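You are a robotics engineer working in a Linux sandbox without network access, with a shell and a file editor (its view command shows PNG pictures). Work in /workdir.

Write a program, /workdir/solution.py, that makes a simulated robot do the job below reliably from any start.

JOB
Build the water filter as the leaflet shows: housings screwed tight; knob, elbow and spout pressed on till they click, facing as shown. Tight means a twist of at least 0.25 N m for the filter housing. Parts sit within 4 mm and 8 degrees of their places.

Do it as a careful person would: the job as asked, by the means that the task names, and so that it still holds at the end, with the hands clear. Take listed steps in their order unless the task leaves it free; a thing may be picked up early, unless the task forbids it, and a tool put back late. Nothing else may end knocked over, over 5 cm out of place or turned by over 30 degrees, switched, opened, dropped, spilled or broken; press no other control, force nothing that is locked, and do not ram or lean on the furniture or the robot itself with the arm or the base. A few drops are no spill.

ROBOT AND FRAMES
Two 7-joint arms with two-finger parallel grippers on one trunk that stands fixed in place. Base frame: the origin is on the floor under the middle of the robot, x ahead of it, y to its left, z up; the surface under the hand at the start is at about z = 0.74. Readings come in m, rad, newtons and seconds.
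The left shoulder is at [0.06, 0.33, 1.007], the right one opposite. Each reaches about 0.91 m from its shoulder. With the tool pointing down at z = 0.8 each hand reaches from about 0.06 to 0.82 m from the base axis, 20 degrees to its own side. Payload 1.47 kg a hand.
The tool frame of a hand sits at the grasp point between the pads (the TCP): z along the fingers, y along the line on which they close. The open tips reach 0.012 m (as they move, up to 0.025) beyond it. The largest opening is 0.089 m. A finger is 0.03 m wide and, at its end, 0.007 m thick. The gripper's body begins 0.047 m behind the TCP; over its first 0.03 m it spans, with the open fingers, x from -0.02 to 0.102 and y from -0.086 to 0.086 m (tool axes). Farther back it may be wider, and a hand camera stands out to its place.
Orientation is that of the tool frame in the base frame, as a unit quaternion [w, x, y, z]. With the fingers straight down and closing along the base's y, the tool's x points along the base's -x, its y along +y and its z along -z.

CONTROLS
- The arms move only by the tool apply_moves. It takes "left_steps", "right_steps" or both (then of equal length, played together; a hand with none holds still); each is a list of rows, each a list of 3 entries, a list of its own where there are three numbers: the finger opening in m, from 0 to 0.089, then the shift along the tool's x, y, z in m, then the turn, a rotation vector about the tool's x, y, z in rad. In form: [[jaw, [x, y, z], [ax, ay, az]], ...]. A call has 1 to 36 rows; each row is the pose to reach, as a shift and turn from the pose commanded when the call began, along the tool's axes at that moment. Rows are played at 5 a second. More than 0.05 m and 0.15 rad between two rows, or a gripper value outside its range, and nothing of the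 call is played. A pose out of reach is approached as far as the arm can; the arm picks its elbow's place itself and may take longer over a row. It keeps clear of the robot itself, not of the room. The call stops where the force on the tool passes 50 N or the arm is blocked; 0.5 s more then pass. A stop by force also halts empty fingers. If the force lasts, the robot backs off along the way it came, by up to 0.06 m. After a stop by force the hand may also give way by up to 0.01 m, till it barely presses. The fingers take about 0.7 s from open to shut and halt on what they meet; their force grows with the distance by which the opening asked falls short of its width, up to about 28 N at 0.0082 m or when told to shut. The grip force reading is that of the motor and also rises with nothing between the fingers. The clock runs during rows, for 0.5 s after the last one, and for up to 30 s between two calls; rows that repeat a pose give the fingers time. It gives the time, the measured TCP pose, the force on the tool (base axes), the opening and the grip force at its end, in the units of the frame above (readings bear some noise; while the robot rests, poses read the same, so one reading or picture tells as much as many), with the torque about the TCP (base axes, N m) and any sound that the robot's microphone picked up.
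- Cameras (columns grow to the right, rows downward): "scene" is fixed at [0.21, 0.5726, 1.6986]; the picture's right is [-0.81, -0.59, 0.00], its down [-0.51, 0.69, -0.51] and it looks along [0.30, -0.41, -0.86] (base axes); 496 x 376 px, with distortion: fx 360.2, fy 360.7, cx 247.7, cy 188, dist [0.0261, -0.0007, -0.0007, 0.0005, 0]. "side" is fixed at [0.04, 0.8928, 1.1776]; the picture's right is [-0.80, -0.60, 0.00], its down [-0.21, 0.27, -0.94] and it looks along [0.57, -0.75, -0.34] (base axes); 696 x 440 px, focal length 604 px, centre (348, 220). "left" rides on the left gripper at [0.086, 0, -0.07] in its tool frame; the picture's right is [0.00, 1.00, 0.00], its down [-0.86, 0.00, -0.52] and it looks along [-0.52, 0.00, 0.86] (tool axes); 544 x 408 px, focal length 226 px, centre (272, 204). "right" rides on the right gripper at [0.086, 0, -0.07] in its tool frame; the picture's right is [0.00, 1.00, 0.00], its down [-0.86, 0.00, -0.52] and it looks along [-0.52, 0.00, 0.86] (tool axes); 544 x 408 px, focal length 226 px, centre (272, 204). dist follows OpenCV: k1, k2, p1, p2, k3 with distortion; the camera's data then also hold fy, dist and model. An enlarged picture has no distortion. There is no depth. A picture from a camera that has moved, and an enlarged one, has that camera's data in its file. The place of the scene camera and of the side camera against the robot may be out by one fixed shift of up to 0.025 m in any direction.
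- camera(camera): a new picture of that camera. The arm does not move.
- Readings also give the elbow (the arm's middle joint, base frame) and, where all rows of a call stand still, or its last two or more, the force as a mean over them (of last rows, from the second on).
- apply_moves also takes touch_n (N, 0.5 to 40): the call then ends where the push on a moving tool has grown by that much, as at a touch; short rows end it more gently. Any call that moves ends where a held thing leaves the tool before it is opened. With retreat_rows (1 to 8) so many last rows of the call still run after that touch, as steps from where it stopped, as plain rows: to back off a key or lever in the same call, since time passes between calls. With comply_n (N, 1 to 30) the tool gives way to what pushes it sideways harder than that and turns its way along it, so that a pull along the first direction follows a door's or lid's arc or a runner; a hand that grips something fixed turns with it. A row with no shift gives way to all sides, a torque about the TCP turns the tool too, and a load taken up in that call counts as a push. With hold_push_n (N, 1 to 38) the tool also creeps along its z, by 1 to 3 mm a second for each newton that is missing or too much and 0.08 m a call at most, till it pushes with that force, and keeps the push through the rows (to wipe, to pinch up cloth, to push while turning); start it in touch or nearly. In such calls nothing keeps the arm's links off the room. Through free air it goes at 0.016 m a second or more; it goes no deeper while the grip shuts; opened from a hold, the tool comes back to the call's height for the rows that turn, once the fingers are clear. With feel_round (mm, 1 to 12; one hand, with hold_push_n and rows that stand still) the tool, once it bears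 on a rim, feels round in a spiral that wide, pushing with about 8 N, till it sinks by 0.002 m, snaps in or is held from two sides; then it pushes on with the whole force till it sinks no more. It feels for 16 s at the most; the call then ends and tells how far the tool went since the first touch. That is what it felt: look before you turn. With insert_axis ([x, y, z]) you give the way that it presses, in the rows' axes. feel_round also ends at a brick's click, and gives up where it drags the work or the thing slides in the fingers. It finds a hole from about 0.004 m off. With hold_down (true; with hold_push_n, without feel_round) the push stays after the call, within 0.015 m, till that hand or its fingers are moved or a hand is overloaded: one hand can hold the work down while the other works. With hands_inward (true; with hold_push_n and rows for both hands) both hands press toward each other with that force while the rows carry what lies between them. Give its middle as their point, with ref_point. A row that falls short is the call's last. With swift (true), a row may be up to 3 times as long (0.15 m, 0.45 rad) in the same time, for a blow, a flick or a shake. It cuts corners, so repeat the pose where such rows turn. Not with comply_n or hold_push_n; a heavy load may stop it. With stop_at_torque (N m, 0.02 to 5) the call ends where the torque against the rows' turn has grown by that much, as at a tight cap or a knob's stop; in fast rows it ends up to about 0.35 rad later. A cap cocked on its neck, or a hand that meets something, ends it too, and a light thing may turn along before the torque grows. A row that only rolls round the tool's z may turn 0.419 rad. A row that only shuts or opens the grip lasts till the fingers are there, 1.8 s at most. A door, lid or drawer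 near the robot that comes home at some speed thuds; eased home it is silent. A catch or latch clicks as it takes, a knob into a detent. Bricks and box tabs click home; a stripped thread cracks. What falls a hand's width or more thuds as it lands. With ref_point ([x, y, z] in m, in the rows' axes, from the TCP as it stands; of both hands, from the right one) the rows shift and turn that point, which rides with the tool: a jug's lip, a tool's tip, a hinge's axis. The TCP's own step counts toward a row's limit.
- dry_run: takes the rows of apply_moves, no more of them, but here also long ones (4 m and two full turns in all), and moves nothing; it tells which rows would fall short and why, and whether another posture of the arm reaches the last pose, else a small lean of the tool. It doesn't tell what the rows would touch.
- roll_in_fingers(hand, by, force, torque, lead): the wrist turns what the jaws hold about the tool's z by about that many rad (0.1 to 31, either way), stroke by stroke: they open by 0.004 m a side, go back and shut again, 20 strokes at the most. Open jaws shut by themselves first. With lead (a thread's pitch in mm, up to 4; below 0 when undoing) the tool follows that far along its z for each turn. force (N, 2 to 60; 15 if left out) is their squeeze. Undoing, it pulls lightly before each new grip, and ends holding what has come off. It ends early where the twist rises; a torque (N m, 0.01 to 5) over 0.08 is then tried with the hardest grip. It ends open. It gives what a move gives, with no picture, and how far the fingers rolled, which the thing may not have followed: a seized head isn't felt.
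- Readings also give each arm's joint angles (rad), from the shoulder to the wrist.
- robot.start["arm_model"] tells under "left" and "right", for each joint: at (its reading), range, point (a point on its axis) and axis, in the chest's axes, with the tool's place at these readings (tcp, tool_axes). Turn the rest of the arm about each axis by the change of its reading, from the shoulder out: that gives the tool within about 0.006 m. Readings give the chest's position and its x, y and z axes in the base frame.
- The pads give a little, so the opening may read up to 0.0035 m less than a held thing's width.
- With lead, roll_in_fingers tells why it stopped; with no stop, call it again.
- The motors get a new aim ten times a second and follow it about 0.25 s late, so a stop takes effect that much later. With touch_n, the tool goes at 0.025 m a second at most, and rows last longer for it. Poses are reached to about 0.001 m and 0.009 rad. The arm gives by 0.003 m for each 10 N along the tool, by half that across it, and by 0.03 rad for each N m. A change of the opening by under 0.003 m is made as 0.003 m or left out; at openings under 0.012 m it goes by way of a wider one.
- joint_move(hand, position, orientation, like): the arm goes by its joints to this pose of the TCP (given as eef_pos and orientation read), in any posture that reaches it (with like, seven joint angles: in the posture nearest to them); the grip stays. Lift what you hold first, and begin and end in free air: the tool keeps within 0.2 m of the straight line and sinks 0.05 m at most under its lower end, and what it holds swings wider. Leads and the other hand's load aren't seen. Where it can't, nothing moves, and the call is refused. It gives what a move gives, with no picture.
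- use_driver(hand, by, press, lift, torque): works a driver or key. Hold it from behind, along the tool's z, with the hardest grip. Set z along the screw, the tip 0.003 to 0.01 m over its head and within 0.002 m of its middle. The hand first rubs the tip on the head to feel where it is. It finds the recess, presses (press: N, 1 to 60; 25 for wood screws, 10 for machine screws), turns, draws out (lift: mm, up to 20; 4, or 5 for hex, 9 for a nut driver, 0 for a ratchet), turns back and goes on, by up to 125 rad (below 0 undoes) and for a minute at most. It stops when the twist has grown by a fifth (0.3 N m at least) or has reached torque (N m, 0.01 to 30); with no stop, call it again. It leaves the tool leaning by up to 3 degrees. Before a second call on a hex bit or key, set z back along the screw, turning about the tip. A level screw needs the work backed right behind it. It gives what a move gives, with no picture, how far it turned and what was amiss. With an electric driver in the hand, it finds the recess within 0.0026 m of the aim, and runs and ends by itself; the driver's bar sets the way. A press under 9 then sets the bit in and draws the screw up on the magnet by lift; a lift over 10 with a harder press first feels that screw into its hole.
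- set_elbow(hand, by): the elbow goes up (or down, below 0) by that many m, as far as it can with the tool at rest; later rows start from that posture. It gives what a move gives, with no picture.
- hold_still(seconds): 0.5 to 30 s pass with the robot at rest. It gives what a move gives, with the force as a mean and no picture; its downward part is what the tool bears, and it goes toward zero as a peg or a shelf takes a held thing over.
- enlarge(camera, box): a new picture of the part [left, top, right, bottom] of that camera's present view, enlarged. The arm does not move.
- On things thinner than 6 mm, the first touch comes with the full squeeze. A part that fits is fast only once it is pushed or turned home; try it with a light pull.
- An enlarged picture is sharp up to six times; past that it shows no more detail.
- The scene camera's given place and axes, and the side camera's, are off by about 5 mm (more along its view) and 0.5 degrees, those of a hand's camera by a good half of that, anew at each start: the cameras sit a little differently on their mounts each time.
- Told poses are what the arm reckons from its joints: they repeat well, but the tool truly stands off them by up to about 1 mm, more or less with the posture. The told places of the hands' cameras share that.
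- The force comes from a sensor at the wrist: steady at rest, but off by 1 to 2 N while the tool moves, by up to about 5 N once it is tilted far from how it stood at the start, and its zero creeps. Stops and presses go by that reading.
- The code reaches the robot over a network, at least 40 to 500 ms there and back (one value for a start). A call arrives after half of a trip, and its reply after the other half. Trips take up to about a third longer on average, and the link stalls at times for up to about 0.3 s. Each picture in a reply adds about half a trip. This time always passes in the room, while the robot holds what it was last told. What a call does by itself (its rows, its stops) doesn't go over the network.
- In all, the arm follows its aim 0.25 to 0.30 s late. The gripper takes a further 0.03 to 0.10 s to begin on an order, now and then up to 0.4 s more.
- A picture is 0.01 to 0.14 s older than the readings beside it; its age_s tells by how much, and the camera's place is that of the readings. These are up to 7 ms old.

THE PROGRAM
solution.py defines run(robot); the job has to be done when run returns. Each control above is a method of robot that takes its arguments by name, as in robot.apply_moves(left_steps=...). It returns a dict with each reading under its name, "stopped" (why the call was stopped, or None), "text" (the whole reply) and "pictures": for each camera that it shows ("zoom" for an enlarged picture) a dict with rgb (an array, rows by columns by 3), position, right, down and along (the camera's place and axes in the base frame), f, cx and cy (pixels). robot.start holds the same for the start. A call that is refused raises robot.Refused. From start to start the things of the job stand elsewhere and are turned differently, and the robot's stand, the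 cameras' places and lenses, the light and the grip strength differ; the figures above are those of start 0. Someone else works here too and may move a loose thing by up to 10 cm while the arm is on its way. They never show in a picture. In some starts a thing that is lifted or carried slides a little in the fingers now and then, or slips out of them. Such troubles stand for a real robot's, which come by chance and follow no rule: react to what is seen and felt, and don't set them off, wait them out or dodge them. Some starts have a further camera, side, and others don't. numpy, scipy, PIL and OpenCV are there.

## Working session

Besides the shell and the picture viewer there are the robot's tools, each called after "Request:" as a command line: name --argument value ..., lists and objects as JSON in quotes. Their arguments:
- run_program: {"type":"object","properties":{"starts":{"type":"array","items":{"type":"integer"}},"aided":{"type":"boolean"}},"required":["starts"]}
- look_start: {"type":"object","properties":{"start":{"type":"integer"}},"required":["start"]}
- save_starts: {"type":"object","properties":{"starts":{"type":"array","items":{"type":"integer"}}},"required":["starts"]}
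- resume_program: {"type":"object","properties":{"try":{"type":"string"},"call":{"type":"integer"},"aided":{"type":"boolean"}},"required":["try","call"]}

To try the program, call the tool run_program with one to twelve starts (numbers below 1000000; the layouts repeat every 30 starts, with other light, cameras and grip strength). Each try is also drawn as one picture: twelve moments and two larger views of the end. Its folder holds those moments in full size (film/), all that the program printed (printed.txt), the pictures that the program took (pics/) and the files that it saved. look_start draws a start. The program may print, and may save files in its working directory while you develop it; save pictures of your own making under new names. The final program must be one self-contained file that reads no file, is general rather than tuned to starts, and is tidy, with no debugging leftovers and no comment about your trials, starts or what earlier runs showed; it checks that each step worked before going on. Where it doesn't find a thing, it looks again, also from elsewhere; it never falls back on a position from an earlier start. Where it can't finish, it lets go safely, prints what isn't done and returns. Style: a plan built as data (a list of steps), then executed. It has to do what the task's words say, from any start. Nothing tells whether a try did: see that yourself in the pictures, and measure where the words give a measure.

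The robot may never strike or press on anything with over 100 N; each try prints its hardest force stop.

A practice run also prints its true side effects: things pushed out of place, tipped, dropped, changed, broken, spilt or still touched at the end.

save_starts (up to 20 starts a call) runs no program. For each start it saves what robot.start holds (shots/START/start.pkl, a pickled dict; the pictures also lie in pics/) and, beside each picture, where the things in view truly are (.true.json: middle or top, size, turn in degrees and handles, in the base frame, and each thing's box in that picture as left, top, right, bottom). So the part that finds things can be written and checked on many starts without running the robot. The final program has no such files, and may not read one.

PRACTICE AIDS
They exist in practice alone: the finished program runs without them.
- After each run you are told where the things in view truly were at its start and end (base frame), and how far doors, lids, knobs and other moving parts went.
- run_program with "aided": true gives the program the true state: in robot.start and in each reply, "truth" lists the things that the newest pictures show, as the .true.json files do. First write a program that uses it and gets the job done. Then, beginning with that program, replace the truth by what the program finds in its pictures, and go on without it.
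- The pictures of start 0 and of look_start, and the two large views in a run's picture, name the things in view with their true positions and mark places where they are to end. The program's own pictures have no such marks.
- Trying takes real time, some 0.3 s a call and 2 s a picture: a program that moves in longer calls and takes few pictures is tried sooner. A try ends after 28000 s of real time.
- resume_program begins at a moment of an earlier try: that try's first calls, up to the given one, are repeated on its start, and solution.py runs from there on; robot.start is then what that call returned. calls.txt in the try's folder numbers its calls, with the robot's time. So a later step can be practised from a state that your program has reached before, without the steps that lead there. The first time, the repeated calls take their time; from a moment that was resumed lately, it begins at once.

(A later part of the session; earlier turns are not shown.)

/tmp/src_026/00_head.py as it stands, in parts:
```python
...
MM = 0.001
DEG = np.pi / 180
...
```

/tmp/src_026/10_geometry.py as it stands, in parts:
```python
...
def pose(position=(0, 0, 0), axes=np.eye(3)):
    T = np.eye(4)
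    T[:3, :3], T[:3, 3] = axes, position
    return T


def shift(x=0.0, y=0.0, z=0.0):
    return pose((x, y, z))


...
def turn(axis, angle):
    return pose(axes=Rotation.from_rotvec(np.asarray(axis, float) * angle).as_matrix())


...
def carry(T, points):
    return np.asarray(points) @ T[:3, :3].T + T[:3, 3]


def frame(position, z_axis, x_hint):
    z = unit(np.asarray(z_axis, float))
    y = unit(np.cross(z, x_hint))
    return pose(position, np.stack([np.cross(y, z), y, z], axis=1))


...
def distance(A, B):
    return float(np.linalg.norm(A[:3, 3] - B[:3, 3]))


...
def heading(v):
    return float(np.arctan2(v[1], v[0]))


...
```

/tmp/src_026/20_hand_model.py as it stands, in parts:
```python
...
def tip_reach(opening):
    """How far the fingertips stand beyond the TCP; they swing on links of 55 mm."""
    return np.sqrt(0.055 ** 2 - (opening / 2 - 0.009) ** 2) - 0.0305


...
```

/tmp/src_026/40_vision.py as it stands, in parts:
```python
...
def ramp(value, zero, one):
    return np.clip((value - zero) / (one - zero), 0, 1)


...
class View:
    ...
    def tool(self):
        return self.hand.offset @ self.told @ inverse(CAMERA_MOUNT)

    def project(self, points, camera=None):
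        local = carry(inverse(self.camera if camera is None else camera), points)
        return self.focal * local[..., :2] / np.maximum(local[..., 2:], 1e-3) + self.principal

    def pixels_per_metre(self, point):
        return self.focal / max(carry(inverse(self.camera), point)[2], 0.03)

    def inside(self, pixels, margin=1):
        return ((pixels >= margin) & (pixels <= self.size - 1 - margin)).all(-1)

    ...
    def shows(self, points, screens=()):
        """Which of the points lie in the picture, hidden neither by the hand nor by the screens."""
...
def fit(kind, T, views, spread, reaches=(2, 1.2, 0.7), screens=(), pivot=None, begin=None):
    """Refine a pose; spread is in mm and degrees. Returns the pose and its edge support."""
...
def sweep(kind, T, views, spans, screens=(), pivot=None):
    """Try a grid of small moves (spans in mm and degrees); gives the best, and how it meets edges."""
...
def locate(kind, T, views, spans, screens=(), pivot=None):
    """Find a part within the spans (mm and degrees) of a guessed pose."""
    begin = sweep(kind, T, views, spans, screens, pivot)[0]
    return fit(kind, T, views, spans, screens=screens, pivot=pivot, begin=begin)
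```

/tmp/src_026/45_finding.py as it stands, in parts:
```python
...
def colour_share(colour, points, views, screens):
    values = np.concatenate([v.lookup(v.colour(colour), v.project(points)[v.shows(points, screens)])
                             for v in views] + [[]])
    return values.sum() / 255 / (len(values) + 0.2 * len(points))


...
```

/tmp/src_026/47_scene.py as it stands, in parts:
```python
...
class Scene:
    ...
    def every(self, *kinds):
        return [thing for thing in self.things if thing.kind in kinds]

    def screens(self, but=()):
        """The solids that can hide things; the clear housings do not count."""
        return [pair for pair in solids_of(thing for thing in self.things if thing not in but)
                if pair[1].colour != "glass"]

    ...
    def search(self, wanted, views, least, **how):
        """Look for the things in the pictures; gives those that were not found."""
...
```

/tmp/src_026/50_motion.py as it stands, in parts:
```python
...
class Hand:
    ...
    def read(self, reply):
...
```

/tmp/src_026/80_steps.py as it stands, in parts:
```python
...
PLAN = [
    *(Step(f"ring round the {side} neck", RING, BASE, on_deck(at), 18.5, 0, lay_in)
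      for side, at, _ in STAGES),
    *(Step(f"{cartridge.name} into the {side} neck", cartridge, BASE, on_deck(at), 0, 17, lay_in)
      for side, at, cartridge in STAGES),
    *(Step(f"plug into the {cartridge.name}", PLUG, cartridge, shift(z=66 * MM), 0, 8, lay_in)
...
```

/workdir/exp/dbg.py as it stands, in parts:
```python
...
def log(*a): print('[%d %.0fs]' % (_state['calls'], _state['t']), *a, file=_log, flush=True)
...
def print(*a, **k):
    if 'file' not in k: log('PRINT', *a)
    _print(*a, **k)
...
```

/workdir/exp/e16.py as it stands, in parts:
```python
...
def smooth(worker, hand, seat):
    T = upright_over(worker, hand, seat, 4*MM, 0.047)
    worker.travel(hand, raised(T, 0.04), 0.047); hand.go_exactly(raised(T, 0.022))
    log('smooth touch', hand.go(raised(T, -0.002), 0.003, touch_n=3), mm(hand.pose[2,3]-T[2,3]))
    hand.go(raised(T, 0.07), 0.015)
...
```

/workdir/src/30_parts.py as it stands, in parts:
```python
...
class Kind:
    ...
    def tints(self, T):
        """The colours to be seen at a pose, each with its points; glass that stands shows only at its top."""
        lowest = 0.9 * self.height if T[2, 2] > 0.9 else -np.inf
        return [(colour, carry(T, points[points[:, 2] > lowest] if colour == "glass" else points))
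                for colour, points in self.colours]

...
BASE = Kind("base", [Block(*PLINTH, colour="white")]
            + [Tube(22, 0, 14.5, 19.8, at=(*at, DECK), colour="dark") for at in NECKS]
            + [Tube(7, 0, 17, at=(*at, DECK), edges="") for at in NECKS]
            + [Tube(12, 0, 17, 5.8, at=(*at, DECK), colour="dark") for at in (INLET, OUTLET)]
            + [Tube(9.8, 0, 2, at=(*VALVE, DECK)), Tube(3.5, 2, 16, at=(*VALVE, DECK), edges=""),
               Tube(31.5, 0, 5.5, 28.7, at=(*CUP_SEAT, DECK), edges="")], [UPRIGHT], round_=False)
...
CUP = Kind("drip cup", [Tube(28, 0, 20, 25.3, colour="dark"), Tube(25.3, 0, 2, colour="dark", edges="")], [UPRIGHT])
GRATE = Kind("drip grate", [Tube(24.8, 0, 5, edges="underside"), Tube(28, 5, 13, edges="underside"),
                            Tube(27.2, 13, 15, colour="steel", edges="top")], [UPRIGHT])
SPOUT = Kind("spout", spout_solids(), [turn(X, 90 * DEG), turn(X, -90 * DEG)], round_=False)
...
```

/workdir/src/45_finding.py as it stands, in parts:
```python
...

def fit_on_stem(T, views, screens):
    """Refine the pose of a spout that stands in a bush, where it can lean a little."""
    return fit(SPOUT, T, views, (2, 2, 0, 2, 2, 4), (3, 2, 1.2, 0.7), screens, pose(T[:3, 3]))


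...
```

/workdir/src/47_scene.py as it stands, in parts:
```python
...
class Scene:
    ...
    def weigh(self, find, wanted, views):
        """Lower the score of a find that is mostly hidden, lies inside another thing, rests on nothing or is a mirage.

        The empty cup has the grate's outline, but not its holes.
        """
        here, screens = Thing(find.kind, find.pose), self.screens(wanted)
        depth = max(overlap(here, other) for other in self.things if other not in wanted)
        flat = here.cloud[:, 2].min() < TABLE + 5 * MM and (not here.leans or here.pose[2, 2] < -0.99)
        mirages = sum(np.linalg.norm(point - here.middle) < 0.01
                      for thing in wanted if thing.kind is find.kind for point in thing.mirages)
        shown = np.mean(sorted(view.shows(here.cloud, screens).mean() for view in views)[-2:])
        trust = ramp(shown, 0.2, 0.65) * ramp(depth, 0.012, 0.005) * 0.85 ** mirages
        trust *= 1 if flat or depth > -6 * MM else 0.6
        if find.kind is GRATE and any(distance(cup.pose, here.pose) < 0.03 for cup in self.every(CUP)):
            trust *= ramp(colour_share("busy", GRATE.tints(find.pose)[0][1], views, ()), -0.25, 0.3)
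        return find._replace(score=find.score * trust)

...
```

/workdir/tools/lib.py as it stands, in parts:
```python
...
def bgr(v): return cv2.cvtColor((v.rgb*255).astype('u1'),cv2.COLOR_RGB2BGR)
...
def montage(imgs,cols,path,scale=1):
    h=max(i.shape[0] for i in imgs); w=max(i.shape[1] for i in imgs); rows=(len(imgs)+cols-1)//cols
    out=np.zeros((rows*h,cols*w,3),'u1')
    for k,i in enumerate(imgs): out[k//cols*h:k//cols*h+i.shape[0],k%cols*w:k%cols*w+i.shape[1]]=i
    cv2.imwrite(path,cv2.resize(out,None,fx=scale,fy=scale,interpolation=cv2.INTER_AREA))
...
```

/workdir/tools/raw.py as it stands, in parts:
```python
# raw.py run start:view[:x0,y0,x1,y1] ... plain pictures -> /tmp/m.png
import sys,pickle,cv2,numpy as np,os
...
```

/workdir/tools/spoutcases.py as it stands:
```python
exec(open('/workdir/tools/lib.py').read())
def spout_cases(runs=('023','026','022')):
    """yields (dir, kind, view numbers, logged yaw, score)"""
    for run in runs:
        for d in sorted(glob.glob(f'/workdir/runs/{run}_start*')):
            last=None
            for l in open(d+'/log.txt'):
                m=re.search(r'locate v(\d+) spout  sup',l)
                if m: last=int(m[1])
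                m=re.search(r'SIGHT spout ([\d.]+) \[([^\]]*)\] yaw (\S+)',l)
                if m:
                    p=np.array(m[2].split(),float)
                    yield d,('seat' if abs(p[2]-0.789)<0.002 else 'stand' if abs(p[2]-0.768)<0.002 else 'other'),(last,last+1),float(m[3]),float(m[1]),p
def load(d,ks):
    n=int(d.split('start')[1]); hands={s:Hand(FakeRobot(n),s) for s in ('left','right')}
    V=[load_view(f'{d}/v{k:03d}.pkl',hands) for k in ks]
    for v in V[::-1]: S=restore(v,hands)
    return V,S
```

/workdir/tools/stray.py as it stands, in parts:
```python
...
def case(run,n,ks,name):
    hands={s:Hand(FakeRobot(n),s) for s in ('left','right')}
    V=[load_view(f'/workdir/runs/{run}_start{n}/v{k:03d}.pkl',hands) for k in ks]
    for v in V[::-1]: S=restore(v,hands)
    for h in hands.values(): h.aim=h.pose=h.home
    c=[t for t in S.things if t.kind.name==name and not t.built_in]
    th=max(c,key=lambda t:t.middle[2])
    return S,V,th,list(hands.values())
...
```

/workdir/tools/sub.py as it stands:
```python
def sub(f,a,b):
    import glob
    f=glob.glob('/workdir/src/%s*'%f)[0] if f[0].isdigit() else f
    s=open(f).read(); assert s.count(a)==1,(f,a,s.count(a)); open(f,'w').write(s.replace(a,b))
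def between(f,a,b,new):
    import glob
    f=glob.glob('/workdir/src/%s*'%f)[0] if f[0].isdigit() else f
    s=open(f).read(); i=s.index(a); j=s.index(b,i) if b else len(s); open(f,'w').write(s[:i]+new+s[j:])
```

```bash
cd /workdir; cat /tmp/t8.py; grep -n -i "grat" runs/026_start23/log.txt | cut -c1-260 | tail -32; cat src/50_motion.py | sed -n 1,140p
```

```text
exec(open('/workdir/tools/spoutcases.py').read())
pts=np.array([(r*np.cos(a),r*np.sin(a),0) for r in (5,10,15) for a in np.arange(0,6.28,0.7)])*MM
rows=[]
for d in sorted(glob.glob('/workdir/runs/026_start2[0-9]'))[int(sys.argv[1])::2]:
    if d.endswith('23'): continue
    n=int(d[-2:]); N=len(glob.glob(d+'/v*.pkl')); out={'cup':[], 'grate':[], 'table':[]}
    for k in list(range(1,11))+list(range(N-26,N+1)):
        V,S=load(d,[k]); v=V[0]
        if k<11:
            V2,S=load(d,[19]); v.hand.wood=V2[0].saved['wood'] if V2[0].saved['wood'] is not None else None
            if v.hand.wood is None: continue
        if v.saved['held'] or not S.every(CUP): continue
        cup,gr=S.every(CUP)[0],S.every(GRATE)[0]
        if k<11: T,name=gr.pose@shift(z=0.015),'table'
        elif not cup.built_in: continue
        else: T,name=cup.pose@shift(z=0.03),('grate' if distance(cup.pose,gr.pose)<0.03 else 'cup')
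        P=carry(T,pts); seen=v.shows(P,S.screens([cup,gr]))
        if seen.mean()>0.7: out[name].append('%.2f@%.1f'%(v.lookup(v.colour('busy'),v.project(P[seen])).mean()/255,v.pixels_per_metre(P[0])/1000))
    print(n,*[k+': '+' '.join(o[:7]) for k,o in out.items()],sep='\n   ')
40:[50 100s] claim end plug 0.83 [0.715 0.419 0.749] z1.0 | black car 0.81 [0.376 0.512 0.777] z1.0 | end plug 0.81 [0.749 0.361 0.749] z1.0 | tap knob 0.81 [ 0.766 -0.193  0.75 ] z1.0 | end plug 0.80 [0.393 0.16  0.749] z1.0 | drip grat 0.75 [0.631 0.429 0.74
687:[589 1540s] TAKE [0.631 0.429 0.747] drip grate l c1.4 g0.0 w55 p0 [yaw89 lean0>yaw29 lean0] to [ 0.53  -0.029  0.787]
690:[592 1548s] locate v94 drip grate  sup 0.92 col 0.83 moved [-0.8 -0.4  0. ] [0. 0. 0.] 
699:[600 1566s] PRINT grate onto the cup: the drip grate slipped out of the fingers
703:[606 1573s] doubtful v97 [('drip grate', [0.59, 0.248, 0.924])]
704:[606 1573s] claim drip grat 0.39 [0.613 0.269 0.774] z-0.0 | drip grat 0.38 [0.545 0.272 0.775] z-0.1 | drip grat 0.36 [0.56  0.272 0.78 ] z-0.1 | drip grat 0.36 [0.614 0.241 0.78 ] z1.0 | drip grat 0.36 [0.56  0.272 0.78 ] z-0.0 | drip grat 0.34 [0.545 0.
710:[616 1598s] doubtful v102 [('drip grate', [0.59, 0.248, 0.924])]
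711:[616 1598s] claim drip grat 0.41 [ 0.525 -0.024  0.794] z1.0 | drip grat 0.39 [ 0.525 -0.024  0.796] z1.0 | drip grat 0.33 [ 0.531 -0.029  0.784] z1.0 | drip grat 0.28 [0.61  0.272 0.781] z-0.1 | drip grat 0.28 [0.603 0.272 0.781] z-0.0 | drip grat 0.25 [0
712:[616 1598s] TAKE [ 0.525 -0.024  0.794] drip grate l c1.0 g0.0 w55 p0 [yaw44 lean0>yaw29 lean0] to [ 0.53  -0.029  0.787]
715:[619 1627s] locate v103 drip grate  sup 0.43 col 0.71 moved [ 0.2 -5.2  0. ] [0. 0. 0.] 
721:[624 1638s] PRINT grate onto the cup: the drip grate did not come between the fingers
727:[632 1653s] doubtful v106 [('drip grate', [0.525, -0.029, 0.794])]
728:[632 1653s] claim drip grat 0.58 [ 0.538 -0.041  0.792] z1.0 | drip grat 0.53 [ 0.538 -0.041  0.792] z1.0 | drip grat 0.46 [ 0.536 -0.037  0.794] z1.0 | drip grat 0.46 [ 0.539 -0.039  0.787] z1.0 | drip grat 0.46 [ 0.549 -0.071  0.774] z0.0 | drip grat 0.4
729:[632 1653s] TAKE [ 0.538 -0.041  0.792] drip grate l c2.6 g2.2 w55 p-10 [yaw120 lean2>yaw74 lean9] to [ 0.53  -0.029  0.787]
734:[637 1679s] locate v107 drip grate  sup 0.72 col 0.81 moved [-2.   0.2  0. ] [0. 0. 0.] 
742:[645 1694s] locate v108 drip grate HELD sup 0.68 col 0.83 moved [-0.5 -2.   8.3] [-5.   1.3  0. ] 
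743:[645 1694s] held v108 drip grate True moved [0.2 0.3 3.4] [ 0.3  4.3 -0.1] 
745:[645 1694s] PRINT grate onto the cup: the drip cup is not in its place
756:[657 1722s] claim drip grat 0.55 [ 0.537 -0.04   0.79 ] z1.0 | drip cup 0.53 [ 0.537 -0.041  0.782] z1.0 | drip cup 0.52 [ 0.537 -0.041  0.782] z1.0 | drip cup 0.52 [ 0.537 -0.041  0.789] z1.0 | drip cup 0.52 [ 0.537 -0.041  0.789] z1.0 | drip cup 0.52 [ 0
763:[666 1754s] claim drip grat 0.53 [ 0.535 -0.041  0.792] z1.0 | drip grat 0.46 [ 0.536 -0.041  0.793] z1.0 | drip grat 0.46 [ 0.534 -0.037  0.794] z1.0 | drip grat 0.33 [ 0.533 -0.04   0.801] z1.0 | drip grat 0.30 [ 0.531 -0.07   0.766] z0.0 | drip grat 0.2


# ---------------------------------------------------------------- moving

DOWNWARD = np.diag([-1.0, 1.0, -1.0, 1.0])
ROLL_LIMIT = 148 * DEG
ELBOW_UP = [-0.6, -0.5, 0.0, 2.3, 0.0, 1.35, -1.85]


def tool_pose(position, yaw):
    """Fingers straight down; at yaw 0 the camera is on the robot's side of them."""
    return pose(position) @ turn(Z, yaw) @ DOWNWARD


def drawn_back(T, height):
    """The tool at a height over T, come half from above and half along its fingers."""
    way = Z - T[:3, 2]
    return pose(way * height / way[2]) @ T


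def dot(a, b):
    return (a * b).sum(-1, keepdims=True)


class Hand:
    """One arm with its gripper and camera.

    pose is where the tool is, and aim where it was last sent: rows count from the aim.
    """

    def __init__(self, robot, side):
        self.robot, self.side = robot, side
        self.sign = 1 if side == "left" else -1
        self.model = robot.start["arm_model"][side]
        self.chest = pose(robot.start["chest position"], np.transpose(robot.start["chest axes"]))
        self.shoulder, self.home = carry(self.chest, self.model["point"][0]), self.tool_at(ELBOW_UP)
        self.offset, self.lens_error, self.wood = np.eye(4), np.eye(4), None
        self.held, self.hold, self.grip = None, None, None
        self.shunned, self.clicked, self.slipped = [], False, False
        self.read(robot.start)
        self.aim, self.jaw, self.free_force = self.pose, min(self.opening, WIDEST), self.force

    def read(self, reply):
        if self.side + "_eef_pos" in reply:
            axes = Rotation.from_quat(np.roll(reply[self.side + "_orientation"], -1)).as_matrix()
            self.pose = self.offset @ pose(reply[self.side + "_eef_pos"], axes)
            self.opening = reply[self.side + "_grip_width"]
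            self.force = np.array(reply[self.side + "_wrist_force"])
            self.joints, self.elbow = reply[self.side + "_joint angles"], reply[self.side + "_elbow"]
        if "held thing left the tool" in str(reply["stopped"]):
            self.slipped = True
        self.clicked = (self.clicked or "heard: snap" in reply["text"]) and "heard: pop" not in reply["text"]
        if self.held:
            self.held.pose = self.pose @ self.hold
        return reply

    def correct_by(self, offset):
        """Shift this arm's reckoning, so that both arms agree on where things are."""
        self.pose, self.aim, self.offset = offset @ self.pose, offset @ self.aim, offset @ self.offset

    def posture(self, T):
        """The wrist's middle as seen from the shoulder, its way outward, and the last joint's roll."""
        x, z = T[..., :3, 0], T[..., :3, 2]
        flange = T[..., :3, 3] - WRIST_BACK * z - self.shoulder
        outward = unit(flange - z * dot(flange, z))
        roll = np.arctan2(dot(np.cross(outward, x), z), dot(outward, x))[..., 0]
        return flange - WRIST_ASIDE * outward, outward, roll

    def with_roll(self, position, z, roll):
        outward = self.posture(frame(position, z, (0.3, 0.5, 0.8)))[1]
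        return frame(position, z, outward) @ turn(Z, roll)

    def stretch(self, T):
        return np.linalg.norm(self.posture(T)[0], axis=-1) / (UPPER_ARM + FOREARM)

    def strain(self, T):
        """How awkward poses are for the arm; infinite where they are out of reach."""
        wrist, _, roll = self.posture(T)
        stretch, near = self.stretch(T), np.hypot(wrist[..., 0], wrist[..., 1])
        across = np.linalg.norm(wrist + 2 * self.shoulder[1] * Y, axis=-1)
        cost = (3 * ramp(stretch, 0.9, 0.975) ** 2 + 8 * ramp(stretch, 0.42, 0.26) ** 2 + 2 * ramp(near, 0.22, 0.13)
                + 4 * ramp(across, 0.45, 0.27) ** 2 + ramp(abs(roll), 2.0, ROLL_LIMIT))
        for failed in self.shunned:
            alike = np.abs(T - failed)
            cost = cost + 6 * ((alike[..., :3].max((-1, -2)) < 0.4) & (alike[..., :2, 3].max(-1) < 0.04))
        beyond = (stretch > 0.975) | (near < 0.13) | (across < 0.27) | (wrist[..., 0] < 0.06) | (abs(roll) > ROLL_LIMIT)
        return np.where(beyond, np.inf, cost)

    def twisted(self, limit):
        """Whether the elbow or the wrist has drifted from its usual way by more than the limit (rad)."""
        return abs(self.joints[2]) > limit or abs(self.joints[4]) > 2 * limit or self.joints[5] < 0.2

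    def between(self, A, B, step=0.048, swing=0.145):
        """Poses from A to B, B included, that never roll the wrist through its stop."""
        first, last = self.posture(A)[2], self.posture(B)[2]
        if A is self.aim:
            first = wrapped(first + self.sign * self.joints[6]) - self.sign * self.joints[6]
        axis, lean = unit(np.cross(A[:3, 2], B[:3, 2])), angle_between(A[:3, 2], B[:3, 2])
        count = max(1, int(np.ceil(distance(A, B) / step)))
        while True:
            poses = [self.with_roll(A[:3, 3] + s * (B[:3, 3] - A[:3, 3]),
                                    carry(turn(axis, s * lean), A[:3, 2]), first + s * (last - first))
                     for s in np.arange(1, count + 1) / count]
            worst = max(np.linalg.norm(rotation_vector(P, Q)) for P, Q in zip([A] + poses, poses))
            if worst <= swing or count > 80:
                return poses
            count = max(count + 1, int(count * min(worst / swing, 2)))

    def steps(self, poses):
        back = inverse(self.aim)
        rows = [[self.jaw, (back @ T)[:3, 3].tolist(), rotation_vector(self.aim, T).tolist()] for T in poses]
        return {self.side + "_steps": rows}

    def first_miss(self, stops):
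        """Try a way without moving; gives the number of the first stop that the arm would not get to, or None."""
        legs = [self.between(A, B, 0.15, 0.7) for A, B in zip([self.aim] + stops, stops)]
        try:
            short = re.search(r"fall short: row (\d+)", self.robot.dry_run(**self.steps(sum(legs, [])[:36]))["text"])
        except self.robot.Refused:
            return None
        return short and int(np.searchsorted(np.cumsum([len(leg) for leg in legs]), int(short[1])))

    def play(self, poses, **options):
        """Go through the poses, in as many calls as they need; gives why it stopped, or None."""
        while poses:
            count = 1
            while count < min(len(poses), 36) and np.linalg.norm(rotation_vector(self.aim, poses[count])) < 2.9:
                count += 1
            reply = self.read(self.robot.apply_moves(**self.steps(poses[:count]), **options))
            astray = (reply["stopped"] or "out of reach" in reply["text"] or "hold_push_n" in options
                      or (distance(self.pose, poses[count - 1]) > 6 * MM and np.linalg.norm(self.force) < 6))
            self.aim = self.pose if astray else poses[count - 1]
            if reply["stopped"]:
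                return reply["stopped"]
            poses = poses[count:]
            if astray and poses:
                poses = self.between(self.aim, poses[0]) + poses[1:]
        return None

    def go(self, T, step=0.048, rest=0, **options):
```

```bash
cd /workdir; cat > /tmp/t9.py <<'E'
exec(open('/workdir/tools/spoutcases.py').read())
ims=[]
def add(run,n,ks,label,where):
    d=f'/workdir/runs/{run}_start{n}'
    for k in ks:
        V,S=load(d,[k]); v=V[0]
        c=where(S)
        if not v.inside(v.project(c),20): continue
        r=0.042*v.pixels_per_metre(c); W=170; s=W/(2*r); p=v.project(c)
        A=np.array([[s,0,W/2-s*p[0]],[0,s,W/2-s*p[1]]]); im=cv2.warpAffine(bgr(v),A,(W,W),flags=cv2.INTER_CUBIC)
        cv2.putText(im,f'{n}:{k} {v.pixels_per_metre(c)/1000:.1f}',(2,12),0,.4,(0,255,255),1); ims.append(im)
cup=lambda S: carry(S.every(BASE)[0].pose@PLAN[14].seat,(0,0,0.02))
add('026',23,range(92,112),'',cup)
for n in (20,21,22,24):
    N=len(glob.glob(f'/workdir/runs/026_start{n}/v*.pkl'))
    add('026',n,range(N-12,N+1),'',cup)
montage(ims[:56],8,'/tmp/m.png')
E
python3 /tmp/t9.py
```

```text
(no output)
```

View /tmp/m.png

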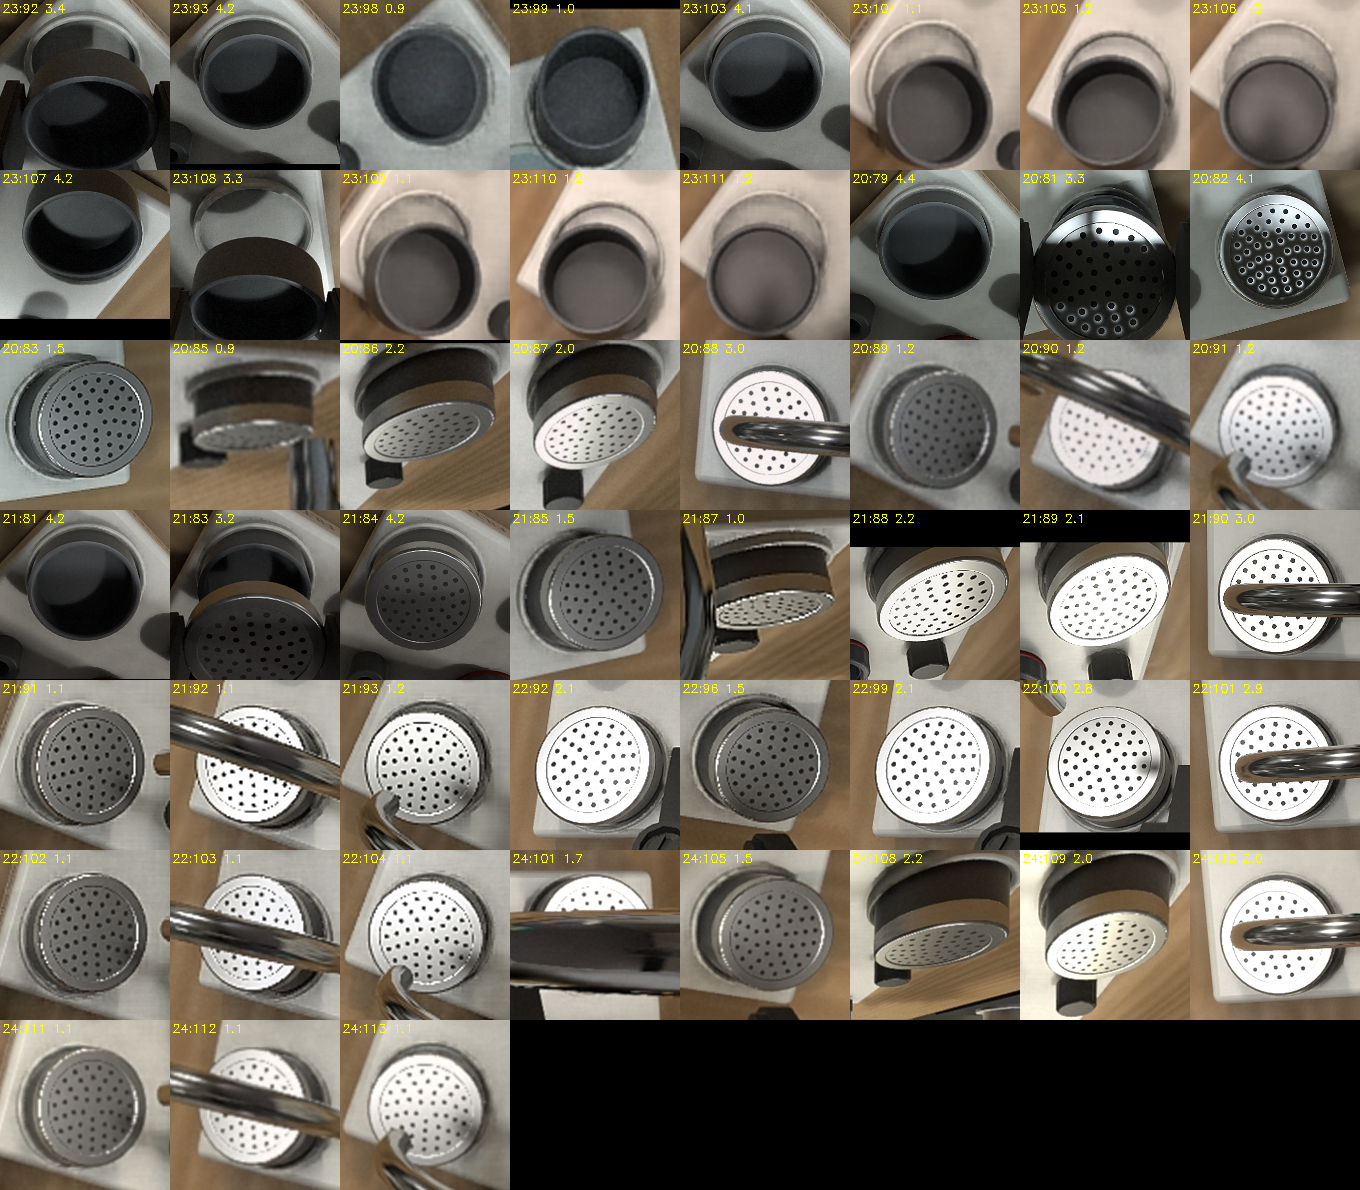

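```bash
cd /workdir; cat > /tmp/t9.py <<'E'
exec(open('/workdir/tools/spoutcases.py').read())
def dotted(v,T):
    grid=np.stack(np.meshgrid(*[np.arange(-14,14.1,0.5)]*2,[15],indexing='ij'),-1)[:,:,0]*MM
    px=v.project(carry(T,grid)).astype(np.float32)
    face=np.log(cv2.remap(v.smooth[...,1],px,None,cv2.INTER_LINEAR)+0.15)
    a=np.median(np.abs(cv2.GaussianBlur(face,(0,0),1.2)-cv2.GaussianBlur(face,(0,0),4)))
    f=cv2.GaussianBlur(face,(0,0),1.0)
    pits=(f==cv2.erode(f,np.ones((7,7))))&(cv2.morphologyEx(f,cv2.MORPH_BLACKHAT,np.ones((9,9)))>0.04)
    return a,pits.sum(),grid
res={'cup':[],'grate':[]}
for d in (sorted(glob.glob('/workdir/runs/026_start2[0-9]'))+sorted(glob.glob('/workdir/runs/025_start*'))+sorted(glob.glob('/workdir/runs/023_start*')))[int(sys.argv[1])::2]:
    N=len(glob.glob(d+'/v*.pkl')); out={'cup':[], 'grate':[]}
    for k in range(max(N-40,20),N+1):
        V,S=load(d,[k]); v=V[0]
        if v.saved['held'] or not S.every(CUP) or not S.every(GRATE): continue
        cup,gr=S.every(CUP)[0],S.every(GRATE)[0]
        seat=S.every(BASE)[0].pose@PLAN[14].seat
        if distance(cup.pose,seat)>0.004: continue
        T=seat@shift(z=0.015); name='grate' if distance(T,gr.pose)<0.004 else 'cup'
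        a,n,grid=dotted(v,T)
        seen=v.shows(carry(T,grid[::8,::8].reshape(-1,3)),S.screens([cup,gr]))
        if seen.mean()>0.9: out[name].append('%d:%.0f/%d'%(k,a*1000,n))
    print(d[-11:],*[k+': '+' '.join(o[:12]) for k,o in out.items()],sep=' | ')
E
(python3 /tmp/t9.py 0 > /tmp/o1 2>&1 &  python3 /tmp/t9.py 1 > /tmp/o2 2>&1; wait); cat /tmp/o1 /tmp/o2
```

```text
026_start20 | cup: 79:16/8 | grate: 82:75/52 83:39/29 85:6/3 87:26/31 89:16/29 91:19/30
026_start22 | cup: 85:14/10 | grate: 88:53/31 89:29/32 96:32/31 100:56/30 102:25/32
026_start24 | cup: 90:14/9 | grate: 93:59/30 94:31/30 97:25/31 105:25/30 109:22/32 111:17/30 113:21/30
026_start26 | cup: 99:20/12 | grate: 102:26/31 103:29/30 105:16/10 107:50/35 109:28/30 111:42/33
026_start28 | cup: 108:16/13 | grate: 111:30/31 112:30/31 116:53/33 118:22/30 120:25/33 122:34/30 124:19/29 125:17/30 126:23/33
25_start106 | cup: 84:16/9 | grate: 87:32/53 88:30/29 90:5/3 94:22/29 98:50/31 100:24/33 102:31/32
025_start74 | cup: 84:17/6 | grate: 87:28/30 88:21/31 91:21/32 92:22/30 93:18/29 94:11/29 95:16/30 99:8/2 100:11/26 104:18/33 112:12/29 114:18/32
025_start77 | cup: 135:4/3 136:3/2 | grate: 137:2/2 138:2/2 141:29/4 144:8/6 149:9/9 150:16/9 151:3/2 156:9/7 157:17/10 158:3/2 169:9/6 170:16/8
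025_start90 | cup:  | grate: 104:22/29 105:32/31 106:33/31 107:25/32 111:21/30 112:33/31 113:33/32 114:24/32 118:20/31 119:31/29 120:32/30 121:24/30
023_start34 | cup: 92:19/7 | grate: 95:31/57 96:18/31 98:3/0 100:18/33 102:12/32 104:15/29
023_start43 | cup: 89:17/9 | grate: 92:26/31 93:49/33 95:12/17 97:50/33 99:31/31 101:41/32
023_start61 | cup: 94:14/7 | grate: 97:61/32 98:25/31 100:6/3 102:22/34 104:27/30 106:24/31 108:29/32 110:20/31 112:21/33
023_start63 | cup: 82:28/26 | grate: 85:22/30 86:27/32 88:6/3 90:25/31 92:18/30 94:23/30
023_start66 | cup: 96:15/4 | grate: 103:51/32 104:28/28 106:10/14 108:33/34 110:24/30 112:28/32
023_start68 | cup: 79:14/9 | grate: 82:27/32 83:30/31 85:5/0 87:20/31 89:13/32 91:14/30
026_start21 | cup: 81:19/18 | grate: 84:22/30 85:28/32 87:13/22 89:22/34 91:29/32 93:46/33
026_start23 | cup:  | grate: 
026_start25 | cup: 83:7/2 | grate: 86:31/30 87:27/33 91:28/33 93:16/30 94:19/31 95:20/30
026_start27 | cup: 94:17/12 | grate: 97:28/31 98:27/32 100:6/4 101:18/28 103:5/1 105:25/32 107:17/31 109:20/31
026_start29 | cup: 96:21/17 | grate: 99:34/32 100:32/33 104:51/31 106:28/32 108:40/33
025_start71 | cup:  | grate: 195:72/63 196:26/31 198:6/2 208:19/32 209:12/32 210:18/32 214:27/31 215:7/8 216:22/31 217:12/29 218:8/6 219:13/31
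025_start75 | cup:  | grate: 176:22/23 177:10/5 178:19/16 182:13/8 183:19/27 191:24/18 195:30/29 199:10/6 200:20/18 204:12/11 205:19/26 213:21/16
025_start78 | cup:  | grate: 212:7/16 213:8/5 214:4/2 218:11/16 223:15/27 231:25/30 232:17/27 233:6/11 234:10/25 235:8/4 236:5/4 240:10/11
025_start91 | cup:  | grate: 108:24/32 116:23/32 117:25/31 123:23/31 124:25/31 130:23/32 131:25/32 136:23/29 137:22/33 138:25/31 143:23/32 144:22/33
023_start37 | cup: 94:18/14 | grate: 97:21/30 98:30/32 100:7/6 102:29/33 104:23/29 106:25/33
023_start60 | cup: 95:10/7 | grate: 98:26/29 99:28/32 101:6/3 103:29/33 105:22/31 107:16/32
023_start62 | cup: 105:13/5 | grate: 108:75/64 109:20/29 111:5/0 113:25/33 115:13/31 116:11/29 117:7/23
023_start65 | cup: 98:17/11 | grate: 101:20/28 102:24/33 106:41/33 108:24/31 110:38/33
023_start67 | cup: 101:15/7 | grate: 104:21/29 105:30/32 107:6/3 109:28/35 111:19/30 113:23/30
023_start69 | cup: 87:17/13 | grate: 90:27/30 91:31/33 93:8/4 95:32/32 97:20/32 98:17/32 99:24/30
```

```bash
cd /workdir; python3 - <<'E'
exec(open('tools/sub.py').read())
sub('45','''def fit_on_stem(T, views, screens):
    """Refine the pose of a spout that stands in a bush, where it can lean a little."""
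    return fit(SPOUT, T, views, (2, 2, 0, 2, 2, 4), (3, 2, 1.2, 0.7), screens, pose(T[:3, 3]))
''','''def holes_shown(T, view):
    """How many dark spots a picture shows in the middle of the face of a grate at T."""
    steps = np.arange(-14, 14.1, 0.5)
    pixels = view.project(carry(T, np.array([[(x, y, 15) for x in steps] for y in steps]) * MM))
    face = cv2.remap(view.smooth[..., 1], pixels.astype(np.float32), None, cv2.INTER_LINEAR)
    face = cv2.GaussianBlur(np.log(face + 0.15), (0, 0), 1)
    deep = cv2.morphologyEx(face, cv2.MORPH_BLACKHAT, np.ones((9, 9))) > 0.04
    return np.sum(deep & (face == cv2.erode(face, np.ones((7, 7)))))


def fit_on_stem(T, views, screens):
    """Refine the pose of a spout that stands in a bush, where it can lean a little."""
    return fit(SPOUT, T, views, (2, 2, 0, 2, 2, 4), (3, 2, 1.2, 0.7), screens, pose(T[:3, 3]))


def fit_swivel(kind, T, views, screens):
    """Find how a part faces that is fast on its stem, where it can only swivel."""
    T = max((T @ turn(Z, swivel * DEG) for swivel in range(-45, 46)),
            key=lambda turned: sweep(kind, turned, views, (0.8, 0.8, 0, 0, 0, 0), screens)[1])
    return fit(kind, T, views, (0.8, 0.8, 0.7, 0, 0, 2), (1.2, 0.7), screens, pose(T[:3, 3]))
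''')
sub('47','''            trust *= ramp(colour_share("busy", GRATE.tints(find.pose)[0][1], views, ()), -0.25, 0.3)
''','''            trust *= ramp(max(holes_shown(find.pose, view) for view in views), 8, 22)
''')
E
cat > /tmp/t3.py <<'E'
exec(open('/workdir/tools/spoutcases.py').read())
import re
cases=[]
for d in sorted(glob.glob('/workdir/runs/02[236]_start*')):
    for l in open(d+'/log.txt'):
        m=re.search(r'held v(\d+) spout (\w+) moved \[([^\]]*)\] \[([^\]]*)\]',l)
        if m: cases.append((d,int(m[1]),m[3],m[4]))
for d,k,a,b in cases[int(sys.argv[1])::2]:
    V,S=load(d,[k]); view=V[0]; hold=view.saved['hold']; T=view.tool@hold; kind=SPOUT
    pads=view.tool@shift(z=tip_reach(view.opening)-10*MM); track=frame(pads[:3,3],-Z,np.cross(pads[:3,1],-Z))
    rough=locate(kind,pose(-0.01*Z)@T,[view],(0,0,11,0,0,0),pivot=track)[0]
    slid=fit(kind,rough,[view],(0,1,3,0.7,0,3),pivot=track)
    asis=fit(kind,T,[view],(0,1,1,0.7,0,3),pivot=track)
    still=fit(kind,T,[view],(3,1,0,0.7,3,3),(3,2,1.2,0.7),pivot=pads)
    free=fit(kind,slid[0],[view],(3,1,3,0.7,3,3),pivot=pads)
    f=lambda o:'%.2f %s y%.1f'%(o[1],((o[0]-T)[:3,3]*1000).round(1),(heading(o[0][:3,0])-heading(T[:3,0]))/DEG)
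    print(d[-11:],k,'asis',f(asis),'| slid',f(slid),'| free',f(free),flush=True)
E
(python3 /tmp/t3.py 0 > /tmp/o1 2>&1 &  python3 /tmp/t3.py 1 > /tmp/o2 2>&1; wait); sort /tmp/o1 /tmp/o2
```

```text
022_start33 106 asis 0.63 [-0.1  0.  -0. ] y-0.6 | slid 0.65 [-0.1  0.  -0. ] y-0.6 | free 0.69 [0.2 3.  0.3] y-0.5
022_start34 157 asis 0.59 [-0.5  0.  -0.1] y0.3 | slid 0.56 [-0.5  0.  -0.2] y0.3 | free 0.61 [-0.8  1.8  0. ] y0.0
022_start35 103 asis 0.65 [-0.2 -0.   0.3] y-0.1 | slid 0.71 [-0.2 -0.   0.6] y-0.0 | free 0.73 [-0.2 -0.2  0.5] y-0.0
022_start36 91 asis 0.79 [-0.3  0.   0.8] y-2.8 | slid 0.66 [-0.3  0.  -0.7] y-2.9 | free 0.73 [-0.3  3.2 -0.5] y-3.1
022_start38 108 asis 0.62 [-0.4  0.  -0.3] y-0.4 | slid 0.65 [-0.3  0.   1. ] y0.5 | free 0.67 [-0.1 -1.3  1.3] y0.7
022_start39 87 asis 0.68 [-0.3  0.   0.2] y-0.1 | slid 0.69 [-0.3  0.   0.4] y-0.2 | free 0.63 [-0.3 -0.1  0.4] y-0.1
022_start46 94 asis 0.73 [-0.4  0.  -0.1] y0.0 | slid 0.71 [-0.3  0.   0. ] y-0.0 | free 0.73 [-0.4 -0.9  0.4] y-0.1
022_start73 93 asis 0.67 [-0.4 -0.  -0.1] y-0.2 | slid 0.67 [-0.4 -0.  -0.1] y-0.2 | free 0.67 [-0.4  0.4 -0. ] y-0.3
022_start76 108 asis 0.72 [-0.4 -0.  -0.3] y0.1 | slid 0.87 [-0.4 -0.   1.3] y0.1 | free 0.82 [-0.4  1.1  0.7] y0.1
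023_start34 99 asis 0.58 [-0.3  0.  -0.5] y0.4 | slid 0.56 [-0.3  0.  -0.5] y0.4 | free 0.58 [-0.3 -0.4 -0.2] y0.5
023_start37 101 asis 0.60 [-0.2  0.   0. ] y-0.1 | slid 0.57 [-0.2  0.   0. ] y-0.1 | free 0.66 [-0.3  0.9 -0.1] y-0.1
023_start43 96 asis 0.76 [-0.4 -0.   0.7] y0.0 | slid 0.77 [-0.4 -0.   0.8] y0.0 | free 0.79 [-0.5  0.2  0.7] y-0.0
023_start60 102 asis 0.48 [-0.1  0.  -0.1] y-1.5 | slid 0.70 [-0.7  0.  -2.9] y-0.9 | free 0.76 [-0.8  0.5 -3.1] y-1.1
023_start61 101 asis 0.59 [ 0.  0. -0.] y-0.3 | slid 0.60 [0. 0. 0.] y-0.2 | free 0.76 [-0.2 -1.7  0.3] y-0.5
023_start61 107 asis 0.67 [ 0.   0.  -0.7] y0.0 | slid 0.65 [ 0.1  0.  -0.8] y-0.0 | free 0.63 [ 0.  -0.4 -0.8] y-0.0
023_start62 112 asis 0.45 [-0.4 -0.   0.5] y-0.2 | slid 0.60 [-0.4 -0.   1.5] y-0.0 | free 0.66 [-0.7  0.6  1.1] y-0.4
023_start63 89 asis 0.55 [-0.3  0.  -0. ] y-0.2 | slid 0.69 [-0.3  0.   1.3] y0.4 | free 0.69 [-0.3 -0.1  1.3] y0.4
023_start65 105 asis 0.69 [ 0.2 -0.   0.7] y0.0 | slid 0.72 [ 0.3 -0.   0.8] y-0.0 | free 0.76 [ 0.2 -2.7  1.4] y-0.0
023_start66 107 asis 0.77 [-0.3  0.   0.3] y-0.1 | slid 0.82 [-0.2  0.   0.5] y-0.6 | free 0.82 [-0.3  0.3  0.3] y-0.7
023_start67 108 asis 0.64 [-0.3 -0.  -0.2] y-0.1 | slid 0.61 [-0.2 -0.  -0.2] y-0.1 | free 0.63 [-0.4  0.  -0.6] y-0.1
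023_start68 86 asis 0.61 [0.  0.  0.6] y-0.5 | slid 0.63 [0.1 0.  0.6] y-0.5 | free 0.62 [-0.  -0.7  0.8] y-0.7
023_start69 94 asis 0.51 [ 0.1 -0.   0.2] y-3.1 | slid 0.50 [ 0.1 -0.   0.2] y-3.0 | free 0.73 [-0.2  3.8 -0.1] y-3.3
026_start20 86 asis 0.50 [-0.1  0.  -0.4] y-0.7 | slid 0.57 [-0.2  0.   0.9] y-1.3 | free 0.56 [-0.1  0.3  0.9] y-1.3
026_start21 88 asis 0.57 [-0.3  0.1 -0.2] y-0.3 | slid 0.56 [-0.4  0.1 -0.2] y-0.3 | free 0.74 [ 0.3  3.5 -0.3] y-0.4
026_start22 92 asis 0.64 [ 0.1 -0.  -0.2] y0.2 | slid 0.57 [-0.1 -0.  -7.9] y0.2 | free 0.58 [-0.2 -0.5 -7.9] y0.2
026_start22 99 asis 0.85 [-0.3  0.   1.8] y0.4 | slid 0.67 [-0.2  0.  -3.1] y0.4 | free 0.70 [-0.4 -0.3 -1.1] y-0.1
026_start24 100 asis 0.91 [-0.3  0.  -0. ] y-0.5 | slid 0.83 [ -0.2   0.  -10.7] y-0.4 | free 0.84 [ -0.5  -0.5 -11.5] y-0.5
026_start24 101 asis 0.74 [-0.3 -0.   1.6] y0.4 | slid 0.70 [-0.2  0.  -0.7] y0.4 | free 0.82 [-0.3  0.1  0.5] y0.2
026_start24 108 asis 0.68 [ 0.3 -0.  -0.2] y-0.0 | slid 0.69 [ 0.3 -0.  -0.2] y0.2 | free 0.66 [ 0.3  0.  -0.4] y-0.1
026_start25 90 asis 0.62 [-0.2  0.   0. ] y0.3 | slid 0.61 [-0.2  0.   0. ] y0.3 | free 0.66 [-0.3  3.4 -0. ] y0.3
026_start26 106 asis 0.75 [-0.1  0.  -0.1] y-0.2 | slid 0.78 [-0.1  0.   1.3] y-0.2 | free 0.83 [-0.1  0.5  1.1] y-0.3
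026_start27 104 asis 0.63 [-0.2 -0.   0.7] y0.1 | slid 0.67 [-0.1 -0.   1.4] y0.5 | free 0.67 [-0.2 -0.3  1.3] y0.5
026_start28 115 asis 0.71 [-0.3 -0.   0.6] y0.8 | slid 0.51 [-0.4 -0.  -6.3] y0.9 | free 0.66 [-0.5 -0.8 -4. ] y0.3
026_start28 121 asis 0.54 [-0.1  0.   0.4] y-0.9 | slid 0.60 [-0.3  0.   0.5] y-0.4 | free 0.73 [-0.1  2.5 -0.1] y-0.3
026_start29 103 asis 0.81 [0.6 0.2 0.2] y-0.3 | slid 0.83 [0.7 0.2 0.4] y-0.3 | free 0.86 [1.1 0.3 1.8] y-0.5
```

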